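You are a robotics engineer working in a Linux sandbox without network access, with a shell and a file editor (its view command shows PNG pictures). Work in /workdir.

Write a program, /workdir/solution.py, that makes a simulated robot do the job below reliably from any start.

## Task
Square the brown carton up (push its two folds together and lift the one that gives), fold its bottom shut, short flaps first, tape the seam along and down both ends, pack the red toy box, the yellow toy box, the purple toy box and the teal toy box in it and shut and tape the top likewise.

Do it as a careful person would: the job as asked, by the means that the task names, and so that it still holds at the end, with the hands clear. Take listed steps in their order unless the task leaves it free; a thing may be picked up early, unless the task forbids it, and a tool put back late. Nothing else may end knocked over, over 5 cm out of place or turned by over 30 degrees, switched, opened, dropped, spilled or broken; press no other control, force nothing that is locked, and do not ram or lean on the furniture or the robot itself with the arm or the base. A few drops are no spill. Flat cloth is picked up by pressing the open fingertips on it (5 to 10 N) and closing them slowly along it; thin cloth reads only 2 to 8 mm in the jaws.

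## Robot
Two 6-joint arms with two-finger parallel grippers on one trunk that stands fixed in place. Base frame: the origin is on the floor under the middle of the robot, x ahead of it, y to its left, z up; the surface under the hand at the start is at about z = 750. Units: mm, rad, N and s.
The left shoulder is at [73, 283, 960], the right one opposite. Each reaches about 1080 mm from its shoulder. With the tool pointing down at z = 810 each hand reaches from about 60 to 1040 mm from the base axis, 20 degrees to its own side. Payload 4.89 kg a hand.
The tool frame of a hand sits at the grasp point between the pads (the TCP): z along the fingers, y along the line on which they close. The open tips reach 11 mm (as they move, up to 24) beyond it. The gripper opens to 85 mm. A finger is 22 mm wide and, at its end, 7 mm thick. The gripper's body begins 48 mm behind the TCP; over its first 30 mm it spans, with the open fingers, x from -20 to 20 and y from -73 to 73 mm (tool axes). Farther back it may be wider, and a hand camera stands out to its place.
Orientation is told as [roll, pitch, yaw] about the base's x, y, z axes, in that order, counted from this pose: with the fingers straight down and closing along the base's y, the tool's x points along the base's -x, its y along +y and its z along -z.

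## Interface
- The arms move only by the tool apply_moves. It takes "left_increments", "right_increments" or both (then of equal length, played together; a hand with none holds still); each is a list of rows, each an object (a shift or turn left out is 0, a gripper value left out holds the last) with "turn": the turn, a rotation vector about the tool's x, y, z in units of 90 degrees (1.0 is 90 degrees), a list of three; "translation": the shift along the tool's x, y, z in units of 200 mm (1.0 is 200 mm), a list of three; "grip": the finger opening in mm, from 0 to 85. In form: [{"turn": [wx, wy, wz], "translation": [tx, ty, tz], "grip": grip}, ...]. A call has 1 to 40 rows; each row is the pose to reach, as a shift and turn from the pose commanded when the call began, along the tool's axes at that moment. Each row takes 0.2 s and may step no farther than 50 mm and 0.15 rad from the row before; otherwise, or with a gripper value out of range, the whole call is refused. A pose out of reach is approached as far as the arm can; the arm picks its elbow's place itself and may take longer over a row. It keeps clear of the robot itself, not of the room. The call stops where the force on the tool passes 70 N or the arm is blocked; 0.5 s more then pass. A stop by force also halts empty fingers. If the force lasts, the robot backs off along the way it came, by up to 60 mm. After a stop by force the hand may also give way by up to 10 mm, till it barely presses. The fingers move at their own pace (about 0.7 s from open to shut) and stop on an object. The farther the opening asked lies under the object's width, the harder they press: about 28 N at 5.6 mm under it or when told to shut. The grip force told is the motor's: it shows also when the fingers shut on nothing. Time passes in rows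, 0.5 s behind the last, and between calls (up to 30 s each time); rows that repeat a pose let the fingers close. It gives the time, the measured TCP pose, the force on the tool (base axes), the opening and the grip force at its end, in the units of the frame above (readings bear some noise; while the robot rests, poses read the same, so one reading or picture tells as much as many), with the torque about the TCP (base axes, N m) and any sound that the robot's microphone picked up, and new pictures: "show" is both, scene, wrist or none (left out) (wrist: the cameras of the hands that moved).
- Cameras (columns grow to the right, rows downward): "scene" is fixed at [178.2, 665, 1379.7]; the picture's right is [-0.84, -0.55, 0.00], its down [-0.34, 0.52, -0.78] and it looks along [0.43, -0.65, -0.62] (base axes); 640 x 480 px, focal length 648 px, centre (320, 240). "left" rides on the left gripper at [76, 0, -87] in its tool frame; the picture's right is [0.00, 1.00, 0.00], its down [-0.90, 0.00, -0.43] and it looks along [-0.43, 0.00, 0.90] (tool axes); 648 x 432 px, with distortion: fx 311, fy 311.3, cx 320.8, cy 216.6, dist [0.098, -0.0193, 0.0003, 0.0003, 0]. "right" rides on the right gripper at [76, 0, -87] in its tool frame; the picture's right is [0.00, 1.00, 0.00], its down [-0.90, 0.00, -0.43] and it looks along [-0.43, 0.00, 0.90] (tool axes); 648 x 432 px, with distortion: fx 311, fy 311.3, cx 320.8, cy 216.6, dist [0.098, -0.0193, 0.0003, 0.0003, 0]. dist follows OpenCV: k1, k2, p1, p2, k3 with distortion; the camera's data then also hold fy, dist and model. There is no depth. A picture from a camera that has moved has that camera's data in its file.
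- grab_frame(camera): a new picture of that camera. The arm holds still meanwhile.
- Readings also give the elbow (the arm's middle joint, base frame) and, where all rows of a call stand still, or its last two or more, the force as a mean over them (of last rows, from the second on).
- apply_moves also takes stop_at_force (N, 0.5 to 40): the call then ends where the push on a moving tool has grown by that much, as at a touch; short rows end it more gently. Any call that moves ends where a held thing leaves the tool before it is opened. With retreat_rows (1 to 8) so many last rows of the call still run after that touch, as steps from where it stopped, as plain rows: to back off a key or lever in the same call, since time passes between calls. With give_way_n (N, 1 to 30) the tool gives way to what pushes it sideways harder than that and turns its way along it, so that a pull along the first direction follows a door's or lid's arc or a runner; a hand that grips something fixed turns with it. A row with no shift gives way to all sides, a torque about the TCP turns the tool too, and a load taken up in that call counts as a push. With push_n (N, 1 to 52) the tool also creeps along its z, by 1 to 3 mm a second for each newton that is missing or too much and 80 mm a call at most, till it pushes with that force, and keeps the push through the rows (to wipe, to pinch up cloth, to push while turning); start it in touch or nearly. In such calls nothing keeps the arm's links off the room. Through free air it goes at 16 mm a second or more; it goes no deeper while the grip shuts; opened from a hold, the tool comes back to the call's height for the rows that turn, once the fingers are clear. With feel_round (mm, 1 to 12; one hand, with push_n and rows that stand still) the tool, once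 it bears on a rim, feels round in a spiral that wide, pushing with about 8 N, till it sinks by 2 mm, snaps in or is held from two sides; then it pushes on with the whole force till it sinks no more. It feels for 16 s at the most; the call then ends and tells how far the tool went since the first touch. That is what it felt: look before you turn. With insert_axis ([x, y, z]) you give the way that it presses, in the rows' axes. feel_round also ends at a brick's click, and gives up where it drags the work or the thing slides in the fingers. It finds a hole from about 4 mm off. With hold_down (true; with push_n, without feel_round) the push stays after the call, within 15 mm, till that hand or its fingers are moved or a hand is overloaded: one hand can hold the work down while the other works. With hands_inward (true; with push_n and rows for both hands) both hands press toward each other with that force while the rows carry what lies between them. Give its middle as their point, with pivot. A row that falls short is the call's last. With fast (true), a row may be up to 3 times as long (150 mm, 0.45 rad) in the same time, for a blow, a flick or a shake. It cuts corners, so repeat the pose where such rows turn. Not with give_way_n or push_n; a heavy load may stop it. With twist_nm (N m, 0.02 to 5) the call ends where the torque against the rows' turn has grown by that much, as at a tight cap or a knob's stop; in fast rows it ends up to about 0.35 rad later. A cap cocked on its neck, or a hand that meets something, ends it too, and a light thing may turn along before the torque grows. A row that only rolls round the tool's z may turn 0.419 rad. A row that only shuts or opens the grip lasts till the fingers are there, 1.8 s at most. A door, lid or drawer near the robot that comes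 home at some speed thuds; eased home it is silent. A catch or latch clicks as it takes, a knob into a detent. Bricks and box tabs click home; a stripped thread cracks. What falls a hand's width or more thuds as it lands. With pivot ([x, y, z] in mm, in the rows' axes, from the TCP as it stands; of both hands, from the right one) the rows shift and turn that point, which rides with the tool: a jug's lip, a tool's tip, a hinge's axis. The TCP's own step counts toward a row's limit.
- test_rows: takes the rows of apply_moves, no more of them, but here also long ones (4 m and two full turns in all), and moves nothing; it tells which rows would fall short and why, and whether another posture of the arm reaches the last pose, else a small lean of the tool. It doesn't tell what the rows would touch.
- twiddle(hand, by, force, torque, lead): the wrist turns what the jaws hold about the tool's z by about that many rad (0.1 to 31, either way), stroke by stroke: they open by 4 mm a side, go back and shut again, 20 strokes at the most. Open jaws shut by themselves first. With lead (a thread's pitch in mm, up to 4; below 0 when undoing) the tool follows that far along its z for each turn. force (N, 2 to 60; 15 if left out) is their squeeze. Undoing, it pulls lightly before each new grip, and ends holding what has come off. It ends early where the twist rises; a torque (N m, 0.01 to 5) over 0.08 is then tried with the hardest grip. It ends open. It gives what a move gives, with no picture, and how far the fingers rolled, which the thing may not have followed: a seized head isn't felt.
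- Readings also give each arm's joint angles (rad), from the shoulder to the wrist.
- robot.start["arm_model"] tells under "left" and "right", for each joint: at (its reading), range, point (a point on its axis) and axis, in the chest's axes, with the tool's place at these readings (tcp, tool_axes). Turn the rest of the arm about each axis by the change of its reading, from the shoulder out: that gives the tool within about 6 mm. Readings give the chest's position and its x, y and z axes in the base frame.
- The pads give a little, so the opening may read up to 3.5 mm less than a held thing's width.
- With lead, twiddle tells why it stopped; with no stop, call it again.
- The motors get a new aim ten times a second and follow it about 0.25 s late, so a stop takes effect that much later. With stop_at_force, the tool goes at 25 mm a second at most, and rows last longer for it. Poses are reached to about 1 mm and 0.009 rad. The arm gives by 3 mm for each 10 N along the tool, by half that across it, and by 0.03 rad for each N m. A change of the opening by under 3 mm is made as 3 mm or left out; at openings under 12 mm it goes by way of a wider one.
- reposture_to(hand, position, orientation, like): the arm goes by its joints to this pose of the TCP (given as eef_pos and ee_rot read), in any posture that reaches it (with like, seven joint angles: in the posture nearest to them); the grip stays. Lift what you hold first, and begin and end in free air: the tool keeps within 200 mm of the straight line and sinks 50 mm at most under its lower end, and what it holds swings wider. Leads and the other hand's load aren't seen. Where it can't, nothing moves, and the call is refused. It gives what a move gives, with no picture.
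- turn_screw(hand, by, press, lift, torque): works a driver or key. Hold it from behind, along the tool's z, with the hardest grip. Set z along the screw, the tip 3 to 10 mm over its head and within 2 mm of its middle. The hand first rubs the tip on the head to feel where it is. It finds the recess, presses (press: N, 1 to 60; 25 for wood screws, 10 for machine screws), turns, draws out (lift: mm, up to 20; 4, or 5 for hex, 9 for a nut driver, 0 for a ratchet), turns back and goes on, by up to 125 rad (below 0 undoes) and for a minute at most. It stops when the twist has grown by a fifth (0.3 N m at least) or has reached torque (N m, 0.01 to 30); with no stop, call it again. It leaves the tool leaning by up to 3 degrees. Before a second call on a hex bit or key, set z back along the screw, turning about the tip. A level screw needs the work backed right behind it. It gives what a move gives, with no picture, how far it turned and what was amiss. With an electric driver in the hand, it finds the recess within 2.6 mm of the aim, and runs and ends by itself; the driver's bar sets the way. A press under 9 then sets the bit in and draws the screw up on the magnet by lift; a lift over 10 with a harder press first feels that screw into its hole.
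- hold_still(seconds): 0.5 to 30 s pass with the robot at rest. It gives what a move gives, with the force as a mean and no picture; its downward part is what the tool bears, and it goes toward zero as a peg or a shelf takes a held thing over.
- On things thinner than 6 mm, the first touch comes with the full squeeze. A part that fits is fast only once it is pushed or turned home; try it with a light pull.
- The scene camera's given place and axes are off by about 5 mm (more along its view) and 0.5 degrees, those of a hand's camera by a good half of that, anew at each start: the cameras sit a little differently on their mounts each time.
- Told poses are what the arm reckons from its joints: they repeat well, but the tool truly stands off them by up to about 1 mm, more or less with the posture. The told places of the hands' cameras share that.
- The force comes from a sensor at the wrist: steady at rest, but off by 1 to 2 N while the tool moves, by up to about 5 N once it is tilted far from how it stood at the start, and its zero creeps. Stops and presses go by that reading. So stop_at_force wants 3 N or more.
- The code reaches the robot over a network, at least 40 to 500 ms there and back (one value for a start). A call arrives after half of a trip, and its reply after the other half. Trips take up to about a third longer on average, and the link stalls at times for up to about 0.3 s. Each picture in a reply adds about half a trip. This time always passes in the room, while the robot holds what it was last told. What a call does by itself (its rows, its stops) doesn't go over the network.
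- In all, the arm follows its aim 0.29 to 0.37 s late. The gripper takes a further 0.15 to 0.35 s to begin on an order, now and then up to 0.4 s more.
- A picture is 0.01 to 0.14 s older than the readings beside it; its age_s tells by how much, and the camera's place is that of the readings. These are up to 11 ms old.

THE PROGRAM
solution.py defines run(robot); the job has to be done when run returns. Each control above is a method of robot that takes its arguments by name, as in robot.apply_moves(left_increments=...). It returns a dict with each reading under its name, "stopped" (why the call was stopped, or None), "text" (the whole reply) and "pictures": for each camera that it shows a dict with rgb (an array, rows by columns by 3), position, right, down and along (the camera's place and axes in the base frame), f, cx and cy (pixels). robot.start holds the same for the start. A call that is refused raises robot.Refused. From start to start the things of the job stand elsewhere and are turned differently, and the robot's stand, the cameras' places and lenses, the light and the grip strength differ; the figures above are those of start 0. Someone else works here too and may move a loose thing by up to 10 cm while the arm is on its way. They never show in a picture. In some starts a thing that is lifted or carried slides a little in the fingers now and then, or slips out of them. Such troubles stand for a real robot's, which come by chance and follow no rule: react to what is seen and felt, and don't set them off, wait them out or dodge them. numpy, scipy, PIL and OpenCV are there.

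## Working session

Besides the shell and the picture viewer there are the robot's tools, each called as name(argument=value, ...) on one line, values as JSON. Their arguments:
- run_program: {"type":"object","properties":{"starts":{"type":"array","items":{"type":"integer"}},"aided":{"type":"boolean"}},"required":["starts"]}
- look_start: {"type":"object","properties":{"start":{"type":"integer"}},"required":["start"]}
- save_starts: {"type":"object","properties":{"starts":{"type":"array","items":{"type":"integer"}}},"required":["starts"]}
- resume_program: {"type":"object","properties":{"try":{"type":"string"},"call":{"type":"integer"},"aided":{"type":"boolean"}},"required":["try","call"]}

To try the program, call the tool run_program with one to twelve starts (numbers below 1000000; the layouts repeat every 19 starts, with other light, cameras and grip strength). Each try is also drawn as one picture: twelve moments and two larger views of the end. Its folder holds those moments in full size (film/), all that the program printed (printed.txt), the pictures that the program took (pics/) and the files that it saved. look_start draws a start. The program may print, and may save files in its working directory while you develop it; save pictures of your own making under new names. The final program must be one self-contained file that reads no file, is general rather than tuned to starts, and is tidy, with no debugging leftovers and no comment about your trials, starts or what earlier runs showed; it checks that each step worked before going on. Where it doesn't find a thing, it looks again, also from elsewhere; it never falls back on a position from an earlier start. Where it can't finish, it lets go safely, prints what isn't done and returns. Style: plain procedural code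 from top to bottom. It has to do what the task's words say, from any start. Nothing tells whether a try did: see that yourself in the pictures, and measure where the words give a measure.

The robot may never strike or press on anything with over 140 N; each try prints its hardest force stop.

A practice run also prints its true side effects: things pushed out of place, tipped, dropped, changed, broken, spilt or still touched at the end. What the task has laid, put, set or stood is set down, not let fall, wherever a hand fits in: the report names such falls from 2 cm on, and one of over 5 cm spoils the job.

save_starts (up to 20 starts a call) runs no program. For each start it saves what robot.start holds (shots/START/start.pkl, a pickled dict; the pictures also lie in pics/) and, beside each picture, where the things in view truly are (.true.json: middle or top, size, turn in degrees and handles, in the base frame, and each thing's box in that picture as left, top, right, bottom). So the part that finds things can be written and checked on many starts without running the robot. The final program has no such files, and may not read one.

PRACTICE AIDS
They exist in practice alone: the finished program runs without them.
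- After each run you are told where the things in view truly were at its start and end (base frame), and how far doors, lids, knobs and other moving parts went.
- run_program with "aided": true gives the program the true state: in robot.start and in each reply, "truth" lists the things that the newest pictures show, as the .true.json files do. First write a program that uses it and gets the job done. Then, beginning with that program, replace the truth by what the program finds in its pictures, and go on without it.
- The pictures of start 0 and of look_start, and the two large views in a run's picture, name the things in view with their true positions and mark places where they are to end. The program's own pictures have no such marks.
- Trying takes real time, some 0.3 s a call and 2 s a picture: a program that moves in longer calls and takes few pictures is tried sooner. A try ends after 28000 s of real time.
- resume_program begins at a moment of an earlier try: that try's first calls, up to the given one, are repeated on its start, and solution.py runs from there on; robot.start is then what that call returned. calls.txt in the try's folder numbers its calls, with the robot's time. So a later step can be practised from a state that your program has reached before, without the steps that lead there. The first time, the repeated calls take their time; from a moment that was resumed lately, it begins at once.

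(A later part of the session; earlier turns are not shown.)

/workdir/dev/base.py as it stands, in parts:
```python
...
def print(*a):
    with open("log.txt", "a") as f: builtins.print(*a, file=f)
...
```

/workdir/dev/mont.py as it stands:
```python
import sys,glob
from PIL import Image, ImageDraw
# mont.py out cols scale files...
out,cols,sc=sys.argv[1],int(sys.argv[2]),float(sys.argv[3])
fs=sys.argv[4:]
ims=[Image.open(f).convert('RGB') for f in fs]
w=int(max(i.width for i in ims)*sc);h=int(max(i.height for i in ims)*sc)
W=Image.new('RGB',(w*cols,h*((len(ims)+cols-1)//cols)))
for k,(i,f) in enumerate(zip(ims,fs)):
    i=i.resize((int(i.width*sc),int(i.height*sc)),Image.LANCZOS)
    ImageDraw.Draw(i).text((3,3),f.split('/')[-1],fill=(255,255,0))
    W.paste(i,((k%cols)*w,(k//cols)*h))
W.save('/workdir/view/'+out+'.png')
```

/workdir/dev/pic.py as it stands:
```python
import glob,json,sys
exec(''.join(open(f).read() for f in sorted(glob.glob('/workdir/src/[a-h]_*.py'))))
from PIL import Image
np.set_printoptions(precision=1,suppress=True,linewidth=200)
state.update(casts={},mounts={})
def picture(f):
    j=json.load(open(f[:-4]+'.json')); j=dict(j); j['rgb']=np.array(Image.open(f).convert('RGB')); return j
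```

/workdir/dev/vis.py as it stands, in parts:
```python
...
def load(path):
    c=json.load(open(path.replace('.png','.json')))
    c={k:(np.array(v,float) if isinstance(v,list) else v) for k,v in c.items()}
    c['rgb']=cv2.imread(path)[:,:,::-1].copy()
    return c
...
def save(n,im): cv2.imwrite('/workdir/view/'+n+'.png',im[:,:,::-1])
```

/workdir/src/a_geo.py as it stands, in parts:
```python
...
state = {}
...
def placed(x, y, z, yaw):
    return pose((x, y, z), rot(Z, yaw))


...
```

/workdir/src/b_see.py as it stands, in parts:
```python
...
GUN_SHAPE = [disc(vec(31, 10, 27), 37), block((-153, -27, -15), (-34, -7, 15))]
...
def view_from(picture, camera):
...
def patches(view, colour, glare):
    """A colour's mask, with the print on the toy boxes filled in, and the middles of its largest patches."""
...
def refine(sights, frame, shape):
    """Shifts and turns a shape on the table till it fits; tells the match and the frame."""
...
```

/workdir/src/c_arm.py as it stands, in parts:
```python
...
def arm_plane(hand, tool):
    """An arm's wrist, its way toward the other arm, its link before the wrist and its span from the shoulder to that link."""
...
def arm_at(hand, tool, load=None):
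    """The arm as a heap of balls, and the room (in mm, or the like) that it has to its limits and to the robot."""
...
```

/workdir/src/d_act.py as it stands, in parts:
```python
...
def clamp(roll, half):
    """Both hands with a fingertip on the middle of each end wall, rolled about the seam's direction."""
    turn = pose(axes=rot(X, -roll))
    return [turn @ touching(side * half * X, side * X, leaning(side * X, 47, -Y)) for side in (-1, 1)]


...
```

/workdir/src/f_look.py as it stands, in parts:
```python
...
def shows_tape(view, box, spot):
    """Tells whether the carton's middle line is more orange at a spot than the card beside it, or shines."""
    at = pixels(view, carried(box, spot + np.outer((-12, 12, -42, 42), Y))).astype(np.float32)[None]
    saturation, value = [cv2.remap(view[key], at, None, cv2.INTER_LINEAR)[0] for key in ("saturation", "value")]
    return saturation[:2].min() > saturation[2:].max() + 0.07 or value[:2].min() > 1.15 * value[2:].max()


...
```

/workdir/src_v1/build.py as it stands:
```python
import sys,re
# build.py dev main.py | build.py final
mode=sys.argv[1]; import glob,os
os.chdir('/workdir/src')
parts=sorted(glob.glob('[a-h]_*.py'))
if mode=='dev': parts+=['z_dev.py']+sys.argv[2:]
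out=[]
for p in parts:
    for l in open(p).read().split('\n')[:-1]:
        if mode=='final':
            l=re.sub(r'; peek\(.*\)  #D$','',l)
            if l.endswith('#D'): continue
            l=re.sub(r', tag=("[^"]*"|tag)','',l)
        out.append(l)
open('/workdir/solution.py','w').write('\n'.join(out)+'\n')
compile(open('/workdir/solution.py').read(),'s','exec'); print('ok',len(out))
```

run_program(starts=[4,3,5,8,10,12], aided=true)

```text
start 4: the program ran to its end; ended at 1491 s after 641 calls; force stops 0; side effects: none; picture: runs/065_start4/film.png
truly, at the start (base frame, mm): red toy box middle [310.0, 65.0, 770.0], turned -115.0 degrees; brown carton inside top [339.0, -177.0, 828.0], turned -57.0 degrees; yellow toy box middle [419.0, 76.0, 770.0], turned 177.0 degrees; purple toy box middle [533.0, 90.0, 770.0], turned 84.0 degrees; teal toy box middle [342.0, 206.0, 770.0], turned 155.0 degrees; leaflet middle [739.0, -169.0, 883.0], turned -93.0 degrees; brown carton right top flap middle [548.0, -261.0, 754.0], turned to -0.0 degrees (shut 90.0, open 0.0); brown carton back top flap middle [532.0, -230.0, 761.0], turned to 0.0 degrees (shut 90.0, open 0.0); brown carton back wall middle [458.0, -278.0, 761.0], turned to 178.0 degrees (shut 90.0, open 0.0); red tape gun middle [416.0, -521.0, 779.0], turned 10.0 degrees; brown carton right bottom flap middle [406.0, -354.0, 754.0], turned to -0.0 degrees (shut 90.0, open 0.0); brown carton back bottom flap middle [383.0, -326.0, 761.0], turned to 0.0 degrees (shut 90.0, open 0.0); brown carton front top flap middle [451.0, -104.0, 752.0], turned to 0.0 degrees (shut 90.0, open 0.0)
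truly, at the end (base frame, mm): brown carton middle [506.0, -279.0, 802.0], turned -121.0 degrees; red tape gun middle [432.0, -520.0, 779.0], turned 10.0 degrees; brown carton right top flap middle [401.0, -302.0, 849.0], turned to 89.7 degrees (shut 90.0, open 0.0); brown carton right wall middle [381.0, -335.0, 802.0], turned to 89.5 degrees (shut 90.0, open 0.0); brown carton front top flap middle [473.0, -259.0, 853.0], turned to 90.0 degrees (shut 90.0, open 0.0)
truly, parts that move: brown carton right top flap turns from 90 (shut) to 0 (open) degrees: -0 at the start, -0 to 90 on the way, 89.7 at the end; brown carton back top flap turns from 90 (shut) to 0 (open) degrees: 0 at the start, -0.2 to 90.3 on the way, 90 at the end; brown carton back wall turns from 90 (shut) to 0 (open) degrees: 178 at the start, 45 to 178 on the way, 90.5 at the end; brown carton right bottom flap turns from 90 (shut) to 0 (open) degrees: -0 at the start, -0 to 90.4 on the way, 89.7 at the end; brown carton back bottom flap turns from 90 (shut) to 0 (open) degrees: 0 at the start, -0.4 to 90.3 on the way, 90 at the end; brown carton front top flap turns from 90 (shut) to 0 (open) degrees: 0 at the start, -0.4 to 90.3 on the way, 90 at the end; brown carton left top flap turns from 90 (shut) to 0 (open) degrees: 0 at the start, 0 to 90.3 on the way, 89.7 at the end; brown carton left wall turns from 90 (shut) to 0 (open) degrees: 2 at the start, 2 to 135 on the way, 89.5 at the end
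Done: find the things on the table
Done: square the carton up
Done: stand it bottom up
Done: fold its bottom shut
Done: tape its bottom
Done: put the tape gun back
Done: turn the carton over
Done: pack the red toy box
Done: pack the yellow toy box
Done: pack the purple toy box
Done: pack the teal toy box
Done: fold its top shut
Done: tape its top
Done: put the tape gun back

start 3: the program ran to its end; ended at 1380 s after 703 calls; force stops 0; side effects: none; picture: runs/065_start3/film.png
truly, at the start (base frame, mm): brown carton middle [775.0, -152.0, 752.0], turned -75.0 degrees; red toy box middle [541.0, 104.0, 770.0], turned -135.0 degrees; brown carton inside top [732.0, -164.0, 828.0], turned -75.0 degrees; yellow toy box middle [677.0, 7.0, 770.0], turned -73.0 degrees; purple toy box middle [452.0, 15.0, 770.0], turned -52.0 degrees; teal toy box middle [504.0, 224.0, 770.0], turned -70.0 degrees; leaflet middle [926.0, 88.0, 883.0], turned -56.0 degrees; brown carton left bottom flap middle [684.0, -141.0, 758.0], turned to 0.0 degrees (shut 90.0, open 0.0); brown carton front bottom flap middle [689.0, -176.0, 752.0], turned to 0.0 degrees (shut 90.0, open 0.0); brown carton left wall middle [765.0, -118.0, 758.0], turned to 2.0 degrees (shut 90.0, open 0.0); brown carton back bottom flap middle [729.0, -320.0, 761.0], turned to 0.0 degrees (shut 90.0, open 0.0); brown carton left top flap middle [847.0, -96.0, 758.0], turned to 0.0 degrees (shut 90.0, open 0.0); brown carton right bottom flap middle [742.0, -353.0, 754.0], turned to -0.0 degrees (shut 90.0, open 0.0); brown carton back wall middle [814.0, -297.0, 761.0], turned to 178.0 degrees (shut 90.0, open 0.0)
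truly, at the end (base frame, mm): brown carton middle [691.0, -61.0, 802.0], turned -29.0 degrees
truly, parts that move: brown carton left bottom flap turns from 90 (shut) to 0 (open) degrees: 0 at the start, 0 to 91.1 on the way, 89.7 at the end; brown carton front bottom flap turns from 90 (shut) to 0 (open) degrees: 0 at the start, 0 to 90.3 on the way, 90 at the end; brown carton left wall turns from 90 (shut) to 0 (open) degrees: 2 at the start, 2 to 135 on the way, 90 at the end; brown carton back bottom flap turns from 90 (shut) to 0 (open) degrees: 0 at the start, 0 to 90.3 on the way, 90 at the end; brown carton left top flap turns from 90 (shut) to 0 (open) degrees: 0 at the start, 0 to 90 on the way, 89.9 at the end; brown carton right bottom flap turns from 90 (shut) to 0 (open) degrees: -0 at the start, -0 to 90.9 on the way, 89.7 at the end; brown carton back wall turns from 90 (shut) to 0 (open) degrees: 178 at the start, 45 to 178 on the way, 90 at the end; brown carton right wall turns from 90 (shut) to 0 (open) degrees: 2 at the start, 2 to 135 on the way, 90 at the end
Done: find the things on the table
Done: square the carton up
Done: stand it bottom up
Done: fold its bottom shut
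Trouble: the tape gun slipped out of the fingers
Done: tape its bottom
Done: put the tape gun back
Done: turn the carton over
Done: pack the red toy box
Done: pack the yellow toy box
Done: pack the purple toy box
Trouble: the teal toy box slipped out of the fingers
Done: pack the teal toy box
Done: fold its top shut
Done: tape its top
Done: put the tape gun back

start 5: the program ran to its end; ended at 1716 s after 857 calls; force stops 0; side effects: none; picture: runs/065_start5/film.png
truly, at the start (base frame, mm): brown carton middle [444.0, -149.0, 752.0], turned -71.0 degrees; red toy box middle [330.0, 66.0, 770.0], turned -94.0 degrees; brown carton inside top [401.0, -163.0, 828.0], turned -71.0 degrees; yellow toy box middle [444.0, 250.0, 770.0], turned 33.0 degrees; purple toy box middle [617.0, 23.0, 770.0], turned -65.0 degrees; teal toy box middle [486.0, 86.0, 770.0], turned 90.0 degrees; brown carton back top flap middle [576.0, -263.0, 761.0], turned to 0.0 degrees (shut 90.0, open 0.0); leaflet middle [738.0, -251.0, 883.0], turned -89.0 degrees; brown carton front top flap middle [528.0, -121.0, 752.0], turned to 0.0 degrees (shut 90.0, open 0.0); brown carton left top flap middle [513.0, -89.0, 758.0], turned to 0.0 degrees (shut 90.0, open 0.0); brown carton back wall middle [491.0, -291.0, 761.0], turned to 178.0 degrees (shut 90.0, open 0.0); brown carton left wall middle [432.0, -116.0, 758.0], turned to 2.0 degrees (shut 90.0, open 0.0); brown carton back bottom flap middle [407.0, -320.0, 761.0], turned to 0.0 degrees (shut 90.0, open 0.0); brown carton front bottom flap middle [359.0, -177.0, 752.0], turned to 0.0 degrees (shut 90.0, open 0.0); brown carton left bottom flap middle [352.0, -143.0, 758.0], turned to 0.0 degrees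 (shut 90.0, open 0.0)
truly, at the end (base frame, mm): brown carton middle [542.0, -251.0, 802.0], turned -121.0 degrees; red tape gun middle [431.0, -566.0, 779.0], turned 9.0 degrees; brown carton right top flap middle [438.0, -275.0, 849.0], turned to 89.7 degrees (shut 90.0, open 0.0); brown carton right wall middle [418.0, -308.0, 802.0], turned to 89.5 degrees (shut 90.0, open 0.0)
truly, parts that move: brown carton back top flap turns from 90 (shut) to 0 (open) degrees: 0 at the start, 0 to 90.3 on the way, 90 at the end; brown carton front top flap turns from 90 (shut) to 0 (open) degrees: 0 at the start, 0 to 90.3 on the way, 90 at the end; brown carton left top flap turns from 90 (shut) to 0 (open) degrees: 0 at the start, 0 to 90.6 on the way, 89.7 at the end; brown carton back wall turns from 90 (shut) to 0 (open) degrees: 178 at the start, 45 to 178 on the way, 90.5 at the end; brown carton left wall turns from 90 (shut) to 0 (open) degrees: 2 at the start, 2 to 135 on the way, 89.5 at the end; brown carton back bottom flap turns from 90 (shut) to 0 (open) degrees: 0 at the start, -0.4 to 90.3 on the way, 90 at the end; brown carton front bottom flap turns from 90 (shut) to 0 (open) degrees: 0 at the start, 0 to 90.3 on the way, 90 at the end; brown carton left bottom flap turns from 90 (shut) to 0 (open) degrees: 0 at the start, 0 to 90.7 on the way, 89.7 at the end
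Done: find the things on the table
Done: square the carton up
Done: stand it bottom up
Done: fold its bottom shut
Done: tape its bottom
Done: put the tape gun back
Done: turn the carton over
Trouble: the red toy box slipped out of the fingers
Trouble: the red toy box has been moved
Done: pack the red toy box
Done: pack the yellow toy box
Done: pack the purple toy box
Done: pack the teal toy box
Done: fold its top shut
Done: tape its top
Trouble: the tape gun is nowhere to be seen
Trouble: the tape gun is nowhere to be seen
Trouble: the tape gun is nowhere to be seen
Trouble: the tape gun is nowhere to be seen
Trouble: the tape gun is nowhere to be seen
Trouble: the tape gun is nowhere to be seen
Trouble: the tape gun is nowhere to be seen
Not done: put the tape gun back

start 8: the program ran to its end; ended at 1281 s after 676 calls; force stops 0; side effects: none; picture: runs/065_start8/film.png
truly, at the start (base frame, mm): red toy box middle [555.0, 46.0, 770.0], turned 6.0 degrees; brown carton inside top [342.0, -110.0, 828.0], turned -90.0 degrees; yellow toy box middle [300.0, 249.0, 770.0], turned 137.0 degrees; purple toy box middle [438.0, 100.0, 770.0], turned 4.0 degrees; teal toy box middle [506.0, 238.0, 770.0], turned -137.0 degrees; leaflet middle [721.0, -185.0, 883.0], turned -90.0 degrees; brown carton back top flap middle [476.0, -260.0, 761.0], turned to 0.0 degrees (shut 90.0, open 0.0); brown carton front top flap middle [476.0, -110.0, 752.0], turned to 0.0 degrees (shut 90.0, open 0.0); brown carton left top flap middle [472.0, -75.0, 758.0], turned to 0.0 degrees (shut 90.0, open 0.0); brown carton right top flap middle [472.0, -295.0, 754.0], turned to -0.0 degrees (shut 90.0, open 0.0); brown carton back wall middle [387.0,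 -260.0, 761.0], turned to 178.0 degrees (shut 90.0, open 0.0); brown carton left wall middle [387.0, -75.0, 758.0], turned to 2.0 degrees (shut 90.0, open 0.0); brown carton right wall middle [387.0, -295.0, 754.0], turned to 2.0 degrees (shut 90.0, open 0.0); brown carton back bottom flap middle [298.0, -260.0, 761.0], turned to 0.0 degrees (shut 90.0, open 0.0); brown carton left bottom flap middle [302.0, -75.0, 758.0], turned to 0.0 degrees (shut 90.0, open 0.0); brown carton front bottom flap middle [298.0, -110.0, 752.0], turned to 0.0 degrees (shut 90.0, open 0.0)
truly, at the end (base frame, mm): brown carton middle [538.0, -219.0, 802.0], turned -121.0 degrees; red tape gun middle [430.0, -517.0, 779.0], turned 10.0 degrees; brown carton right top flap middle [434.0, -244.0, 849.0], turned to 89.7 degrees (shut 90.0, open 0.0); brown carton right wall middle [415.0, -277.0, 802.0], turned to 89.5 degrees (shut 90.0, open 0.0)
truly, parts that move: brown carton back top flap turns from 90 (shut) to 0 (open) degrees: 0 at the start, 0 to 90.3 on the way, 90 at the end; brown carton front top flap turns from 90 (shut) to 0 (open) degrees: 0 at the start, 0 to 90.1 on the way, 90 at the end; brown carton left top flap turns from 90 (shut) to 0 (open) degrees: 0 at the start, 0 to 90 on the way, 89.7 at the end; brown carton right top flap turns from 90 (shut) to 0 (open) degrees: -0 at the start, -0 to 90 on the way, 89.7 at the end; brown carton back wall turns from 90 (shut) to 0 (open) degrees: 178 at the start, 45 to 178 on the way, 90.5 at the end; brown carton left wall turns from 90 (shut) to 0 (open) degrees: 2 at the start, 2 to 135 on the way, 89.5 at the end; brown carton right wall turns from 90 (shut) to 0 (open) degrees: 2 at the start, 2 to 135 on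 the way, 89.5 at the end; brown carton back bottom flap turns from 90 (shut) to 0 (open) degrees: 0 at the start, -0.3 to 90.3 on the way, 90 at the end
Done: find the things on the table
Done: square the carton up
Done: stand it bottom up
Done: fold its bottom shut
Done: tape its bottom
Done: put the tape gun back
Trouble: the left arm does not reach its way
Done: turn the carton over
Done: pack the red toy box
Done: pack the yellow toy box
Done: pack the purple toy box
Done: pack the teal toy box
Done: fold its top shut
Done: tape its top
Done: put the tape gun back

start 10: the program ran to its end; ended at 1463 s after 711 calls; force stops 0; side effects: none; picture: runs/065_start10/film.png
truly, at the start (base frame, mm): red toy box middle [265.0, 11.0, 770.0], turned 23.0 degrees; brown carton inside top [299.0, -185.0, 828.0], turned -82.0 degrees; yellow toy box middle [477.0, 18.0, 770.0], turned 180.0 degrees; purple toy box middle [604.0, 97.0, 770.0], turned -120.0 degrees; teal toy box middle [466.0, 199.0, 770.0], turned 54.0 degrees; leaflet middle [675.0, -203.0, 883.0], turned -75.0 degrees; brown carton back top flap middle [453.0, -313.0, 761.0], turned to 0.0 degrees (shut 90.0, open 0.0); brown carton right top flap middle [454.0, -349.0, 754.0], turned to -0.0 degrees (shut 90.0, open 0.0); red tape gun middle [416.0, -571.0, 779.0], turned 10.0 degrees; brown carton back wall middle [365.0, -326.0, 761.0], turned to 178.0 degrees (shut 90.0, open 0.0); brown carton right wall middle [371.0, -361.0, 754.0], turned to 2.0 degrees (shut 90.0, open 0.0); brown carton front top flap middle [431.0, -165.0, 752.0], turned to 0.0 degrees (shut 90.0, open 0.0); brown carton left top flap middle [422.0, -131.0, 758.0], turned to 0.0 degrees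 (shut 90.0, open 0.0)
truly, at the end (base frame, mm): brown carton middle [475.0, -92.0, 802.0], turned -110.0 degrees; red tape gun middle [428.0, -567.0, 779.0], turned 10.0 degrees
truly, parts that move: brown carton back top flap turns from 90 (shut) to 0 (open) degrees: 0 at the start, -0.2 to 90.3 on the way, 90 at the end; brown carton right top flap turns from 90 (shut) to 0 (open) degrees: -0 at the start, -0 to 90 on the way, 89.7 at the end; brown carton back wall turns from 90 (shut) to 0 (open) degrees: 178 at the start, 45 to 178 on the way, 90.5 at the end; brown carton right wall turns from 90 (shut) to 0 (open) degrees: 2 at the start, 2 to 135 on the way, 89.5 at the end; brown carton front top flap turns from 90 (shut) to 0 (open) degrees: 0 at the start, -0.3 to 90.3 on the way, 90 at the end; brown carton left top flap turns from 90 (shut) to 0 (open) degrees: 0 at the start, 0 to 90 on the way, 89.7 at the end; brown carton back bottom flap turns from 90 (shut) to 0 (open) degrees: 0 at the start, 0 to 90.3 on the way, 90 at the end; brown carton right bottom flap turns from 90 (shut) to 0 (open) degrees: -0 at the start, -0 to 90.9 on the way, 89.7 at the end
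Done: find the things on the table
Done: square the carton up
Done: stand it bottom up
Done: fold its bottom shut
Done: tape its bottom
Done: put the tape gun back
Done: turn the carton over
Done: pack the red toy box
Done: pack the yellow toy box
Done: pack the purple toy box
Done: pack the teal toy box
Done: fold its top shut
Done: tape its top
Done: put the tape gun back

start 12: the program crashed; ended at 327 s after 161 calls; force stops 0; side effects: none; picture: runs/065_start12/film.png
truly, at the start (base frame, mm): brown carton middle [434.0, -29.0, 752.0], turned -69.0 degrees; red toy box middle [601.0, 167.0, 770.0], turned -44.0 degrees; brown carton inside top [392.0, -45.0, 828.0], turned -69.0 degrees; yellow toy box middle [619.0, 32.0, 770.0], turned -136.0 degrees; purple toy box middle [482.0, 322.0, 770.0], turned 144.0 degrees; teal toy box middle [351.0, 270.0, 770.0], turned 75.0 degrees; brown carton back top flap middle [571.0, -138.0, 761.0], turned to 0.0 degrees (shut 90.0, open 0.0); brown carton back wall middle [488.0, -169.0, 761.0], turned to 178.0 degrees (shut 90.0, open 0.0); brown carton front top flap middle [517.0, 3.0, 752.0], turned to 0.0 degrees (shut 90.0, open 0.0); brown carton left top flap middle [501.0, 34.0, 758.0], turned to 0.0 degrees (shut 90.0, open 0.0); brown carton back bottom flap middle [404.0, -201.0, 761.0], turned to 0.0 degrees (shut 90.0, open 0.0); leaflet middle [799.0, -202.0, 883.0], turned -88.0 degrees; brown carton left wall middle [422.0, 4.0, 758.0], turned to 2.0 degrees (shut 90.0, open 0.0); brown carton front bottom flap middle [351.0, -61.0, 752.0], turned to 0.0 degrees (shut 90.0, open 0.0); brown carton left bottom flap middle [342.0, -26.0, 758.0], turned to 0.0 degrees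 (shut 90.0, open 0.0)
truly, at the end (base frame, mm): brown carton middle [401.0, -131.0, 876.0], turned -120.0 degrees; red toy box middle [601.0, 167.0, 770.0], turned -44.0 degrees; yellow toy box middle [619.0, 32.0, 770.0], turned -136.0 degrees; purple toy box middle [482.0, 322.0, 770.0], turned 144.0 degrees; teal toy box middle [351.0, 270.0, 770.0], turned 75.0 degrees; brown carton left bottom flap middle [504.0, -106.0, 925.0], turned to 86.7 degrees (shut 90.0, open 0.0); brown carton front bottom flap middle [424.0, -144.0, 955.0], turned to 43.4 degrees (shut 90.0, open 0.0); brown carton right bottom flap middle [431.0, -233.0, 926.0], turned to 86.3 degrees (shut 90.0, open 0.0); brown carton left wall middle [524.0, -73.0, 876.0], turned to 89.6 degrees (shut 90.0, open 0.0); brown carton right wall middle [412.0, -266.0, 876.0], turned to 89.6 degrees (shut 90.0, open 0.0); brown carton back bottom flap middle [513.0, -196.0, 956.0], turned to 40.0 degrees (shut 90.0, open 0.0); brown carton left top flap middle [524.0, -73.0, 792.0], turned to 0.0 degrees (shut 90.0, open 0.0); brown carton back wall middle [534.0, -208.0, 876.0], turned to 90.4 degrees (shut 90.0, open 0.0); brown carton right top flap middle [412.0, -266.0, 792.0], turned to -0.0 degrees (shut 90.0, open 0.0); brown carton front top flap middle [402.0, -131.0, 788.0], turned to 0.9 degrees (shut 90.0, open 0.0); brown carton back top flap middle [534.0, -208.0, 788.0], turned to 0.5 degrees (shut 90.0, open 0.0)
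truly, parts that move: brown carton back top flap turns from 90 (shut) to 0 (open) degrees: 0 at the start, 0 to 1 on the way, 0.5 at the end; brown carton back wall turns from 90 (shut) to 0 (open) degrees: 178 at the start, 45 to 178 on the way, 90.4 at the end; brown carton front top flap turns from 90 (shut) to 0 (open) degrees: 0 at the start, -0.1 to 0.9 on the way, 0.9 at the end; brown carton left top flap turns from 90 (shut) to 0 (open) degrees: 0 at the start, 0 to 0 on the way, 0 at the end; brown carton back bottom flap turns from 90 (shut) to 0 (open) degrees: 0 at the start, -0.2 to 88.6 on the way, 40 at the end; brown carton left wall turns from 90 (shut) to 0 (open) degrees: 2 at the start, 2 to 135 on the way, 89.6 at the end; brown carton front bottom flap turns from 90 (shut) to 0 (open) degrees: 0 at the start, 0 to 88.8 on the way, 43.4 at the end; brown carton left bottom flap turns from 90 (shut) to 0 (open) degrees: 0 at the start, 0 to 91.3 on the way, 86.7 at the end
Done: find the things on the table
Done: square the carton up
Done: stand it bottom up
Done: fold its bottom shut
Trouble: the tape gun slipped out of the fingers
Traceback (most recent call last):
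  File "solution.py", line 1514, in run
    if not until(check, action):
           ~~~~~^^^^^^^^^^^^^^^
  File "solution.py", line 1486, in until
    action()
    ~~~~~~^^
  File "solution.py", line 1422, in tape
    box = closing_place()
  File "solution.py", line 1393, in closing_place
    return make_room(closing_room, (-130, -120, -140, -110, 150, 135, 165))
  File "solution.py", line 1353, in make_room
    place = best_place(rooms, yaws)
  File "solution.py", line 1113, in best_place
    most, best = max(((least(rooms(place), -99), place) for place in here), key=lambda option: option[0])
                 ~~~^^^^^^^^^^^^^^^^^^^^^^^^^^^^^^^^^^^^^^^^^^^^^^^^^^^^^^^^^^^^^^^^^^^^^^^^^^^^^^^^^^^^^
  File "solution.py", line 1113, in <genexpr>
    most, best = max(((least(rooms(place), -99), place) for place in here), key=lambda option: option[0])
                       ~~~~~^^^^^^^^^^^^^^^^^^^
  File "solution.py", line 1092, in least
    for room in rooms:
                ^^^^^
  File "solution.py", line 1077, in closing_room
    gun = state["places"]["gun"]
          ~~~~~~~~~~~~~~~^^^^^^^
KeyError: 'gun'
```

```bash
cd /workdir; for s in 3 5 12 8; do echo "## $s"; grep -m3 -B2 -A1 "TROUBLE" runs/065_start$s/log.txt | cut -c1-190 | head -14; grep -h "MOVED\|GLANCE" runs/065_start$s/log.txt | sed 's/.*MOVED/MOVED/' | head -3; done; grep "found gun" runs/065_start5/log.txt | head -12 | tr -s ' ' | tr '\n' ';'
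```

```text
## 3
#229 t474 other away | L 321,580,1120 F0,-0,-0 w85
#230 t480 over place | R 893,-419,1147 F-0,0,1 w0 STOP row 25 (right hand): the held thing left the tool; [sync] TXT heard: thud, thud
TROUBLE the tape gun slipped out of the fingers
      peek #233 bB=90 fB=89 lB=90 rB=90 bW=89 lW=90 rW=90
--
#474 t936 lift | L 486,220,810 F-0,-0,-1 w51
#475 t938 over carton | L 524,155,985 F-0,-0,-1 w45 STOP row 10 (left hand): the held thing left the tool; [sync] TXT heard: thud
TROUBLE the teal toy box slipped out of the fingers
      peek #478 bB=89 fB=89 lB=89 bW=89 lW=90
## 5
#336 t737 lift | L 311,67,810 F-0,-0,-1 w51
#337 t741 over carton | L 402,-104,985 F-1,0,-0 w45 STOP row 16 (left hand): the held thing left the tool; [sync] TXT heard: thud
TROUBLE the red toy box slipped out of the fingers
      peek #340 bB=89 fB=89 lB=89 rB=89 bW=90 lW=89 rW=89
--
#362 t789 over toy | L 422,-90,854 e4/0.8 F1,2,8 w74
      found red 0.00 401,-245,137 err 7.0,-174.4,28.6 tilt 180
TROUBLE the red toy box has been moved
      peek #367 bB=89 fB=90 lB=89 rB=89 lT=55 bW=90 lW=89 rW=89
--
#715 t1526 lookout | L 332,20,1154 F0,0,-0 w85 | R 532,-330,1153 F-0,-0,1 w85
      found gun 0.63 497,-557,144 err 65.7,9.3,134.9
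TROUBLE the tape gun is nowhere to be seen
      peek #721 bT=90 fT=90 lT=89 rT=89 bW=90 lW=89 rW=89
      GLANCE
MOVED red 2.6,-0.1,0.3 tilt 180
MOVED red 0.6,0.9,5.3 tilt 180
## 12
      gun in hand #144 [-5.3  1.3  2.1] [-98.7 -16.7  -1.5] tilt -2.2 roller z 7.5 0
#145 t306 to level | L 321,580,1160 F-0,-0,-0 w0 | R 426,-547,1033 F1,0,-1 w0 STOP row 5 (right hand): the held thing left the tool; [sync]
TROUBLE the tape gun slipped out of the fingers
      peek #148 bB=40 fB=43 lB=86 rB=86 bW=90 rW=89
MOVED red 6.1,-23.0,0.4
## 8
#311 t598 near | L 321,35,862 F-2,-2,0 w0 | R 434,-269,846 F-2,-1,1 w0 TXT left hand out of reach, approached as far as the arm can: row 1 (row 1: the arm would meet the robot's body; short 
#312 t599 near | L 321,35,862 F-2,-2,0 w0 | R 434,-269,845 F-1,-1,1 w0 TXT left hand out of reach, approached as far as the arm can: row 1 (row 1: the arm would meet the robot's body; short 
TROUBLE the left arm does not reach its way
      peek #315 bB=89 fB=90 bW=90 lW=89 rW=89
 found gun 0.92 419,-567,10 err 3.1,4.4,-0.3; found gun 0.94 421,-570,10 err 4.5,1.2,-0.3; found gun 0.76 418,-569,10 err 2.0,1.8,-0.2; found gun 0.93 428,-567,9 err 4.6,1.0,-0.8; found gun 0.89 427,-567,9 err 4.3,1.3,-0.7; found gun 0.76 425,-566,9 err 1.9,1.8,-0.5; found gun 0.63 492,-532,-163 err 60.9,34.2,-172.2; found gun 0.66 497,-554,153 err 65.8,11.7,143.6; found gun 0.17 124,425,-63 ; found gun 0.61 488,-527,-150 err 57.0,38.6,-158.9; found gun 0.63 497,-557,144 err 65.7,9.3,134.9; found gun 0.65 497,-554,153 err 66.2,12.2,143.8;
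```

```bash
cd /workdir; grep -n -A14 "tape its top" runs/065_start5/log.txt | cut -c1-130; grep -B1 -A12 TROUBLE runs/065_start12/log.txt | cut -c1-130|tail -11; P=runs/065_start5/pics; ls $P | grep png | sed -n '/^7[3-6]/p' | tr '\n' ' '; ls runs/065_start12/pics | grep png | tail -12 | tr '\n' ' '
```

```text
583:==== #700 t1500 cpu55 tape its top
584-#701 t1506 look down | L 320,580,1118 F0,0,1 w85 | R 407,-567,1072 F-1,1,1 w85
585-      found gun 0.63 492,-532,-163 err 60.9,34.2,-172.2
586-#703 t1511 lookout | L 392,171,1154 F0,1,0 w85 | R 392,-400,1154 F-0,-0,0 w85
587-      found gun 0.66 497,-554,153 err 65.8,11.7,143.6
588-#707 t1516 lookout | L 632,151,1154 F-0,0,-0 w85 | R 712,-381,1154 F-1,0,0 w85
589-      found gun 0.17 124,425,-63 
590-#711 t1521 lookout | L 312,380,1153 F1,-0,-0 w85 | R 391,-640,1154 F-0,-0,0 w85
591-      found gun 0.61 488,-527,-150 err 57.0,38.6,-158.9
592-#715 t1526 lookout | L 332,20,1154 F0,0,-0 w85 | R 532,-330,1153 F-0,-0,1 w85
593-      found gun 0.63 497,-557,144 err 65.7,9.3,134.9
594-TROUBLE the tape gun is nowhere to be seen
595-      peek #721 bT=90 fT=90 lT=89 rT=89 bW=90 lW=89 rW=89
596-#722 t1530  | R 534,-330,1199 F-0,1,-0 w85
597-#723 t1532  | L 334,21,1200 F0,1,0 w85
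#149 t307  | R 410,-550,1075 F1,0,-1 w0
#150 t309  | L 320,579,1206 F0,0,-0 w0
#151 t311  | L 320,580,1120 F0,-0,0 w0 | R 320,-580,1120 F0,0,-0 w0
#152 t316 look at carton | L 520,27,1076 F-0,0,-0 w85 | R 272,-224,1076 F2,0,-2 w85
      carton 1 0.80/571 0.95/690 0.86/637 0.92/665 0.93/637
      audit #154 box err [-0.3  1.1  0. ] 0.5 bB=40 fB=43 lB=86 rB=86 bW=90 lW=89 rW=89
      lid 86 [39.4 42.6]
      audit #154 box err [-0.3  0.4  0. ] 0.6 bB=40 fB=43 lB=86 rB=86 bW=90 lW=89 rW=89
      tape 00011000000001000
#155 t322 lookout | L 392,170,1155 F0,-0,-0 w85 | R 392,-400,1155 F0,0,-0 w85
#159 t327 look at carton | L 520,28,1077 F-0,-0,-1 w85 | R 272,-224,1076 F2,-1,-1 w85
742_left.png 743_right.png 745_right.png 747_scene.png 748_left.png 749_right.png 751_scene.png 752_left.png 753_right.png 755_scene.png 756_left.png 757_right.png 759_scene.png 760_left.png 761_right.png 762_scene.png 763_left.png 764_right.png 769_scene.png 168_right.png 172_right.png 174_scene.png 175_left.png 176_right.png 181_left.png 182_right.png 184_scene.png 185_left.png 186_right.png 188_left.png 189_right.png 
```

```bash
cd /workdir; P=runs/065_start5/pics; Q=runs/065_start12/pics; python3 dev/mont.py out 2 0.9 $P/745_right.png $P/749_right.png $Q/184_scene.png $Q/186_right.png
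```

```text
(no output)
```

View /workdir/view/out.png

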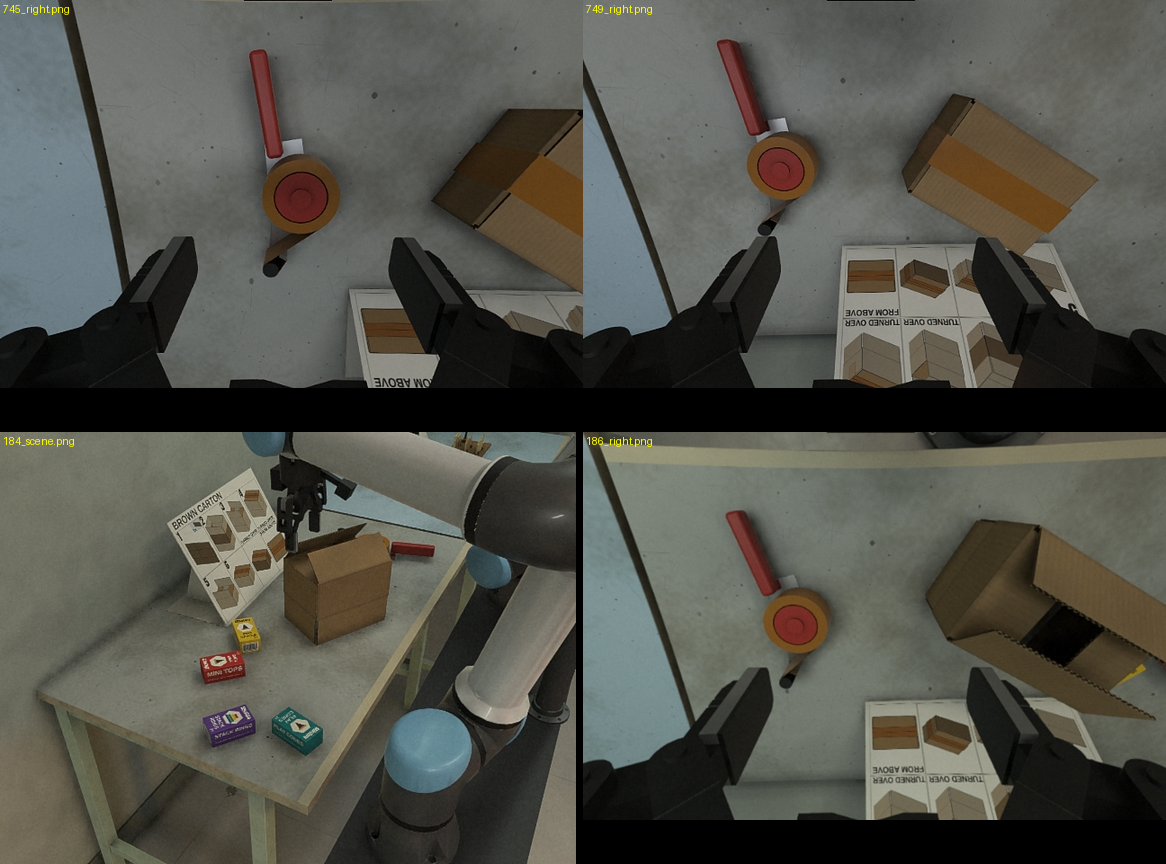

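```bash
cd /workdir/dev; cat > q5.py <<'E'
from pic import *
import pickle
d='/workdir/runs/065_start5/'
state.update(pickle.load(open(d+'state_700.pkl','rb'))); print(state['casts'])
v=view_from(picture(d+'pics/745_right.png'),'right')
ims=[]
for g in (False,True):
    m,mid=patches(v,'red',g); ims.append(m*255); print(mid, refine([(v,m)],placed(431,-566,779,9),GUN_SHAPE)[0])
print(v['hue'][[100,219,219],[293,350,370]],v['saturation'][[100,219,219],[293,350,370]])
Image.fromarray(np.hstack(ims)[:340]).save('/workdir/view/out.png')
E
python3 q5.py
```

```text
{'scene': array([0.9, 1. , 1. ], dtype=float32), 'left': array([1., 1., 1.], dtype=float32), 'right': array([1., 1., 1.], dtype=float32)}
[array([334.1, 219.5]), array([296.1, 116.4])] 0.9268432082301391
[array([296.2, 116. ]), array([334.1, 219.5])] 0.8856363636363637
[-2.1  1.5 30.4] [0.5 0.6 0.7]
```

View /workdir/view/out.png

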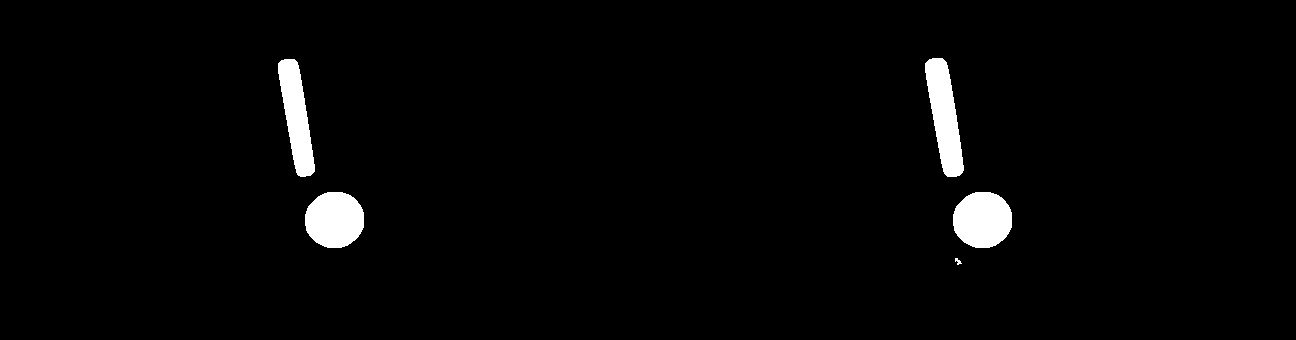

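```bash
cd /workdir; grep -B12 -m1 "TROUBLE" runs/065_start8/log.txt | cut -c1-120 | head -9; grep -A9 -m1 "TROUBLE" runs/065_start8/log.txt | grep "best\|here"; grep -h -A25 -m1 TROUBLE runs/065_start8/log.txt | grep "best\|here"; grep -l "thud" runs/0[45]*/log.txt runs/06[0-2]*/log.txt | tr '\n' ' '; cat > dev/q4.py <<'E'
from pic import *
import pickle,os,re
d='/workdir/runs/065_start8/'
log=open(d+'log.txt').read(); log=log[:log.index('TROUBLE')]
n=re.findall(r'==== #(\d+)',log)[-1]; state.update(pickle.load(open(d+'state_%s.pkl'%n,'rb')))
x,y,z,yaw=map(float,re.findall(r'best \S+ \[ *(\S+) +(\S+) +(\S+) *\] (\S+)',log)[-1])
for z in (876,828):
  for roll in (-35,-45,-25,-55):
    T=placed(x,y,z,yaw)@clamp(roll,135)[0]; B,r=arm_at('left',T); print(z,roll,T[:3,3],'elbow',B[14,:3],'wrist',arm_plane('left',T)[0],{k:int(v) for k,v in state['why'].items() if v<120})
E
cd dev; python3 q4.py
```

```text
#297 t583 lookout | L 391,170,1154 F-0,0,0 w85 | R 391,-400,1154 F0,-0,-0 w85
#301 t589 look at carton | L 267,50,1027 F-0,-1,0 w85 | R 407,-318,1027 F-1,-1,1 w85
      carton 0 0.96/747
      audit #303 box err [-0.4 -1.1 -0.5] 0.3 bB=89 fB=90 rB=89 bW=90 lW=89 rW=89
      here 33
#304 t593 beside | L 319,41,884 F-2,-3,0 w0 | R 438,-277,884 F-2,-1,1 w0
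      audit #307 box err [-0.4 -1.1 -0.5] 0.3 bB=89 fB=90 bW=90 lW=89 rW=89
#308 t595 near | L 321,35,861 F-2,-2,0 w0 | R 434,-271,854 F-2,-1,1 w0 TXT left hand out of reach, approached as far as 
#309 t596 near | L 321,35,862 F-2,-2,0 w0 | R 435,-270,849 F-2,-0,1 w0 TXT left hand out of reach, approached as far as 
      here -4
      best 30 [ 367.8 -178.1  828. ] -70
876 -35 [328.   27.5 885.1] elbow [ 227.5  292.5 1329.2] wrist [ 178.5  161.4 1020.3] {'own': 48, 'elbow': 32, 'barred': 99}
876 -45 [326.6  27.  883.9] elbow [ 248.   251.2 1301.7] wrist [ 156.4  153.4 1000.6] {'own': 58, 'mast': 105, 'elbow': 41, 'barred': 99}
876 -25 [329.6  28.  886.1] elbow [ 203.2  329.3 1349.7] wrist [ 203.5  170.5 1035.7] {'own': 43, 'elbow': 28, 'barred': 99}
876 -55 [325.4  26.5 882.4] elbow [ 262.8  210.1 1268.9] wrist [137.8 146.6 977.1] {'own': 68, 'mast': 91, 'elbow': 56, 'barred': 99}
828 -35 [328.   27.5 837.1] elbow [ 291.8  243.6 1269.5] wrist [178.5 161.4 972.3] {'own': 59, 'elbow': 42, 'barred': 99}
828 -45 [326.6  27.  835.9] elbow [ 299.   205.4 1238.4] wrist [156.4 153.4 952.6] {'own': 67, 'mast': 105, 'elbow': 55, 'barred': 99}
828 -25 [329.6  28.  838.1] elbow [ 279.5  281.  1296.3] wrist [203.5 170.5 987.7] {'own': 49, 'elbow': 33, 'barred': 99}
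828 -55 [325.4  26.5 834.4] elbow [ 301.4  170.2 1204.8] wrist [137.8 146.6 929.1] {'own': 67, 'mast': 91, 'elbow': 74, 'barred': 99}
```

```bash
cd /workdir; ls; ls src dev; wc -l src/*.py; cat src/build.py
```

```text
__pycache__
dev
pics
runs
shots
solution.py
src
src_v1
start0
tab.py
view
dev:
base.py
c1.py
c2.py
dry.py
e1.py
e10.py
e11.py
e12.py
e13.py
e14.py
e15.py
e16.py
e17.py
e18.py
e19.py
e2.py
e20.py
e21.py
e3.py
e4.py
e5.py
e6.py
e7.py
e8.py
e9.py
ed.py
flap.py
flip.py
fm.py
g2.py
g3.py
gun.py
last.sh
lay.py
layouts.pkl
lid.py
mk.sh
model.py
mont.py
p1.py
p10.py
p11.py
p12.py
p13.py
p14.py
p2.py
p3.py
p4.py
p5.py
p6.py
p7.py
p8.py
p9.py
pic.py
probe_rows.pkl
q1.py
q2.py
q3.py
q4.py
q5.py
sq.py
sum.sh
t.py
v1.py
v2.py
vis.py
x1.py
x2.py
x3.py
x4.py

src:
a_geo.py
b_see.py
build.py
c_arm.py
d_act.py
e_plan.py
f_look.py
g_job.py
t2.py
z_dev.py
  302 src/a_geo.py
  233 src/b_see.py
   20 src/build.py
   83 src/c_arm.py
  370 src/d_act.py
  139 src/e_plan.py
  155 src/f_look.py
  238 src/g_job.py
   14 src/t2.py
   84 src/z_dev.py
 1638 total
import sys,re,glob,os
# build.py dev main.py [state.pkl] | build.py final
mode=sys.argv[1]
saved=open(sys.argv[3],'rb').read() if len(sys.argv)>3 else None
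os.chdir('/workdir/src')
parts=sorted(glob.glob('[a-h]_*.py'))
if mode=='dev': parts+=['z_dev.py']+[a for a in sys.argv[2:3] if a!='-']
out=[]
for p in parts:
    for l in open(p).read().split('\n')[:-1]:
        if mode=='final':
            if l.endswith('#D'):
                m=re.match(r'(.*?); (peek|audit|true_grasp|mark|state\["why"\] =)',l)
                if not m or re.match(r'\s*(log|found|why|mark)\b',l): continue
                l=m.group(1)
            l=re.sub(r', tag=("[^"]*"|None|tag)','',l)
        elif l=='SAVED = None' and saved: l='SAVED = %r'%saved
        out.append(l)
open('/workdir/solution.py','w').write('\n'.join(out).rstrip('\n')+'\n')
compile(open('/workdir/solution.py').read(),'s','exec'); print('ok',len(out))
```

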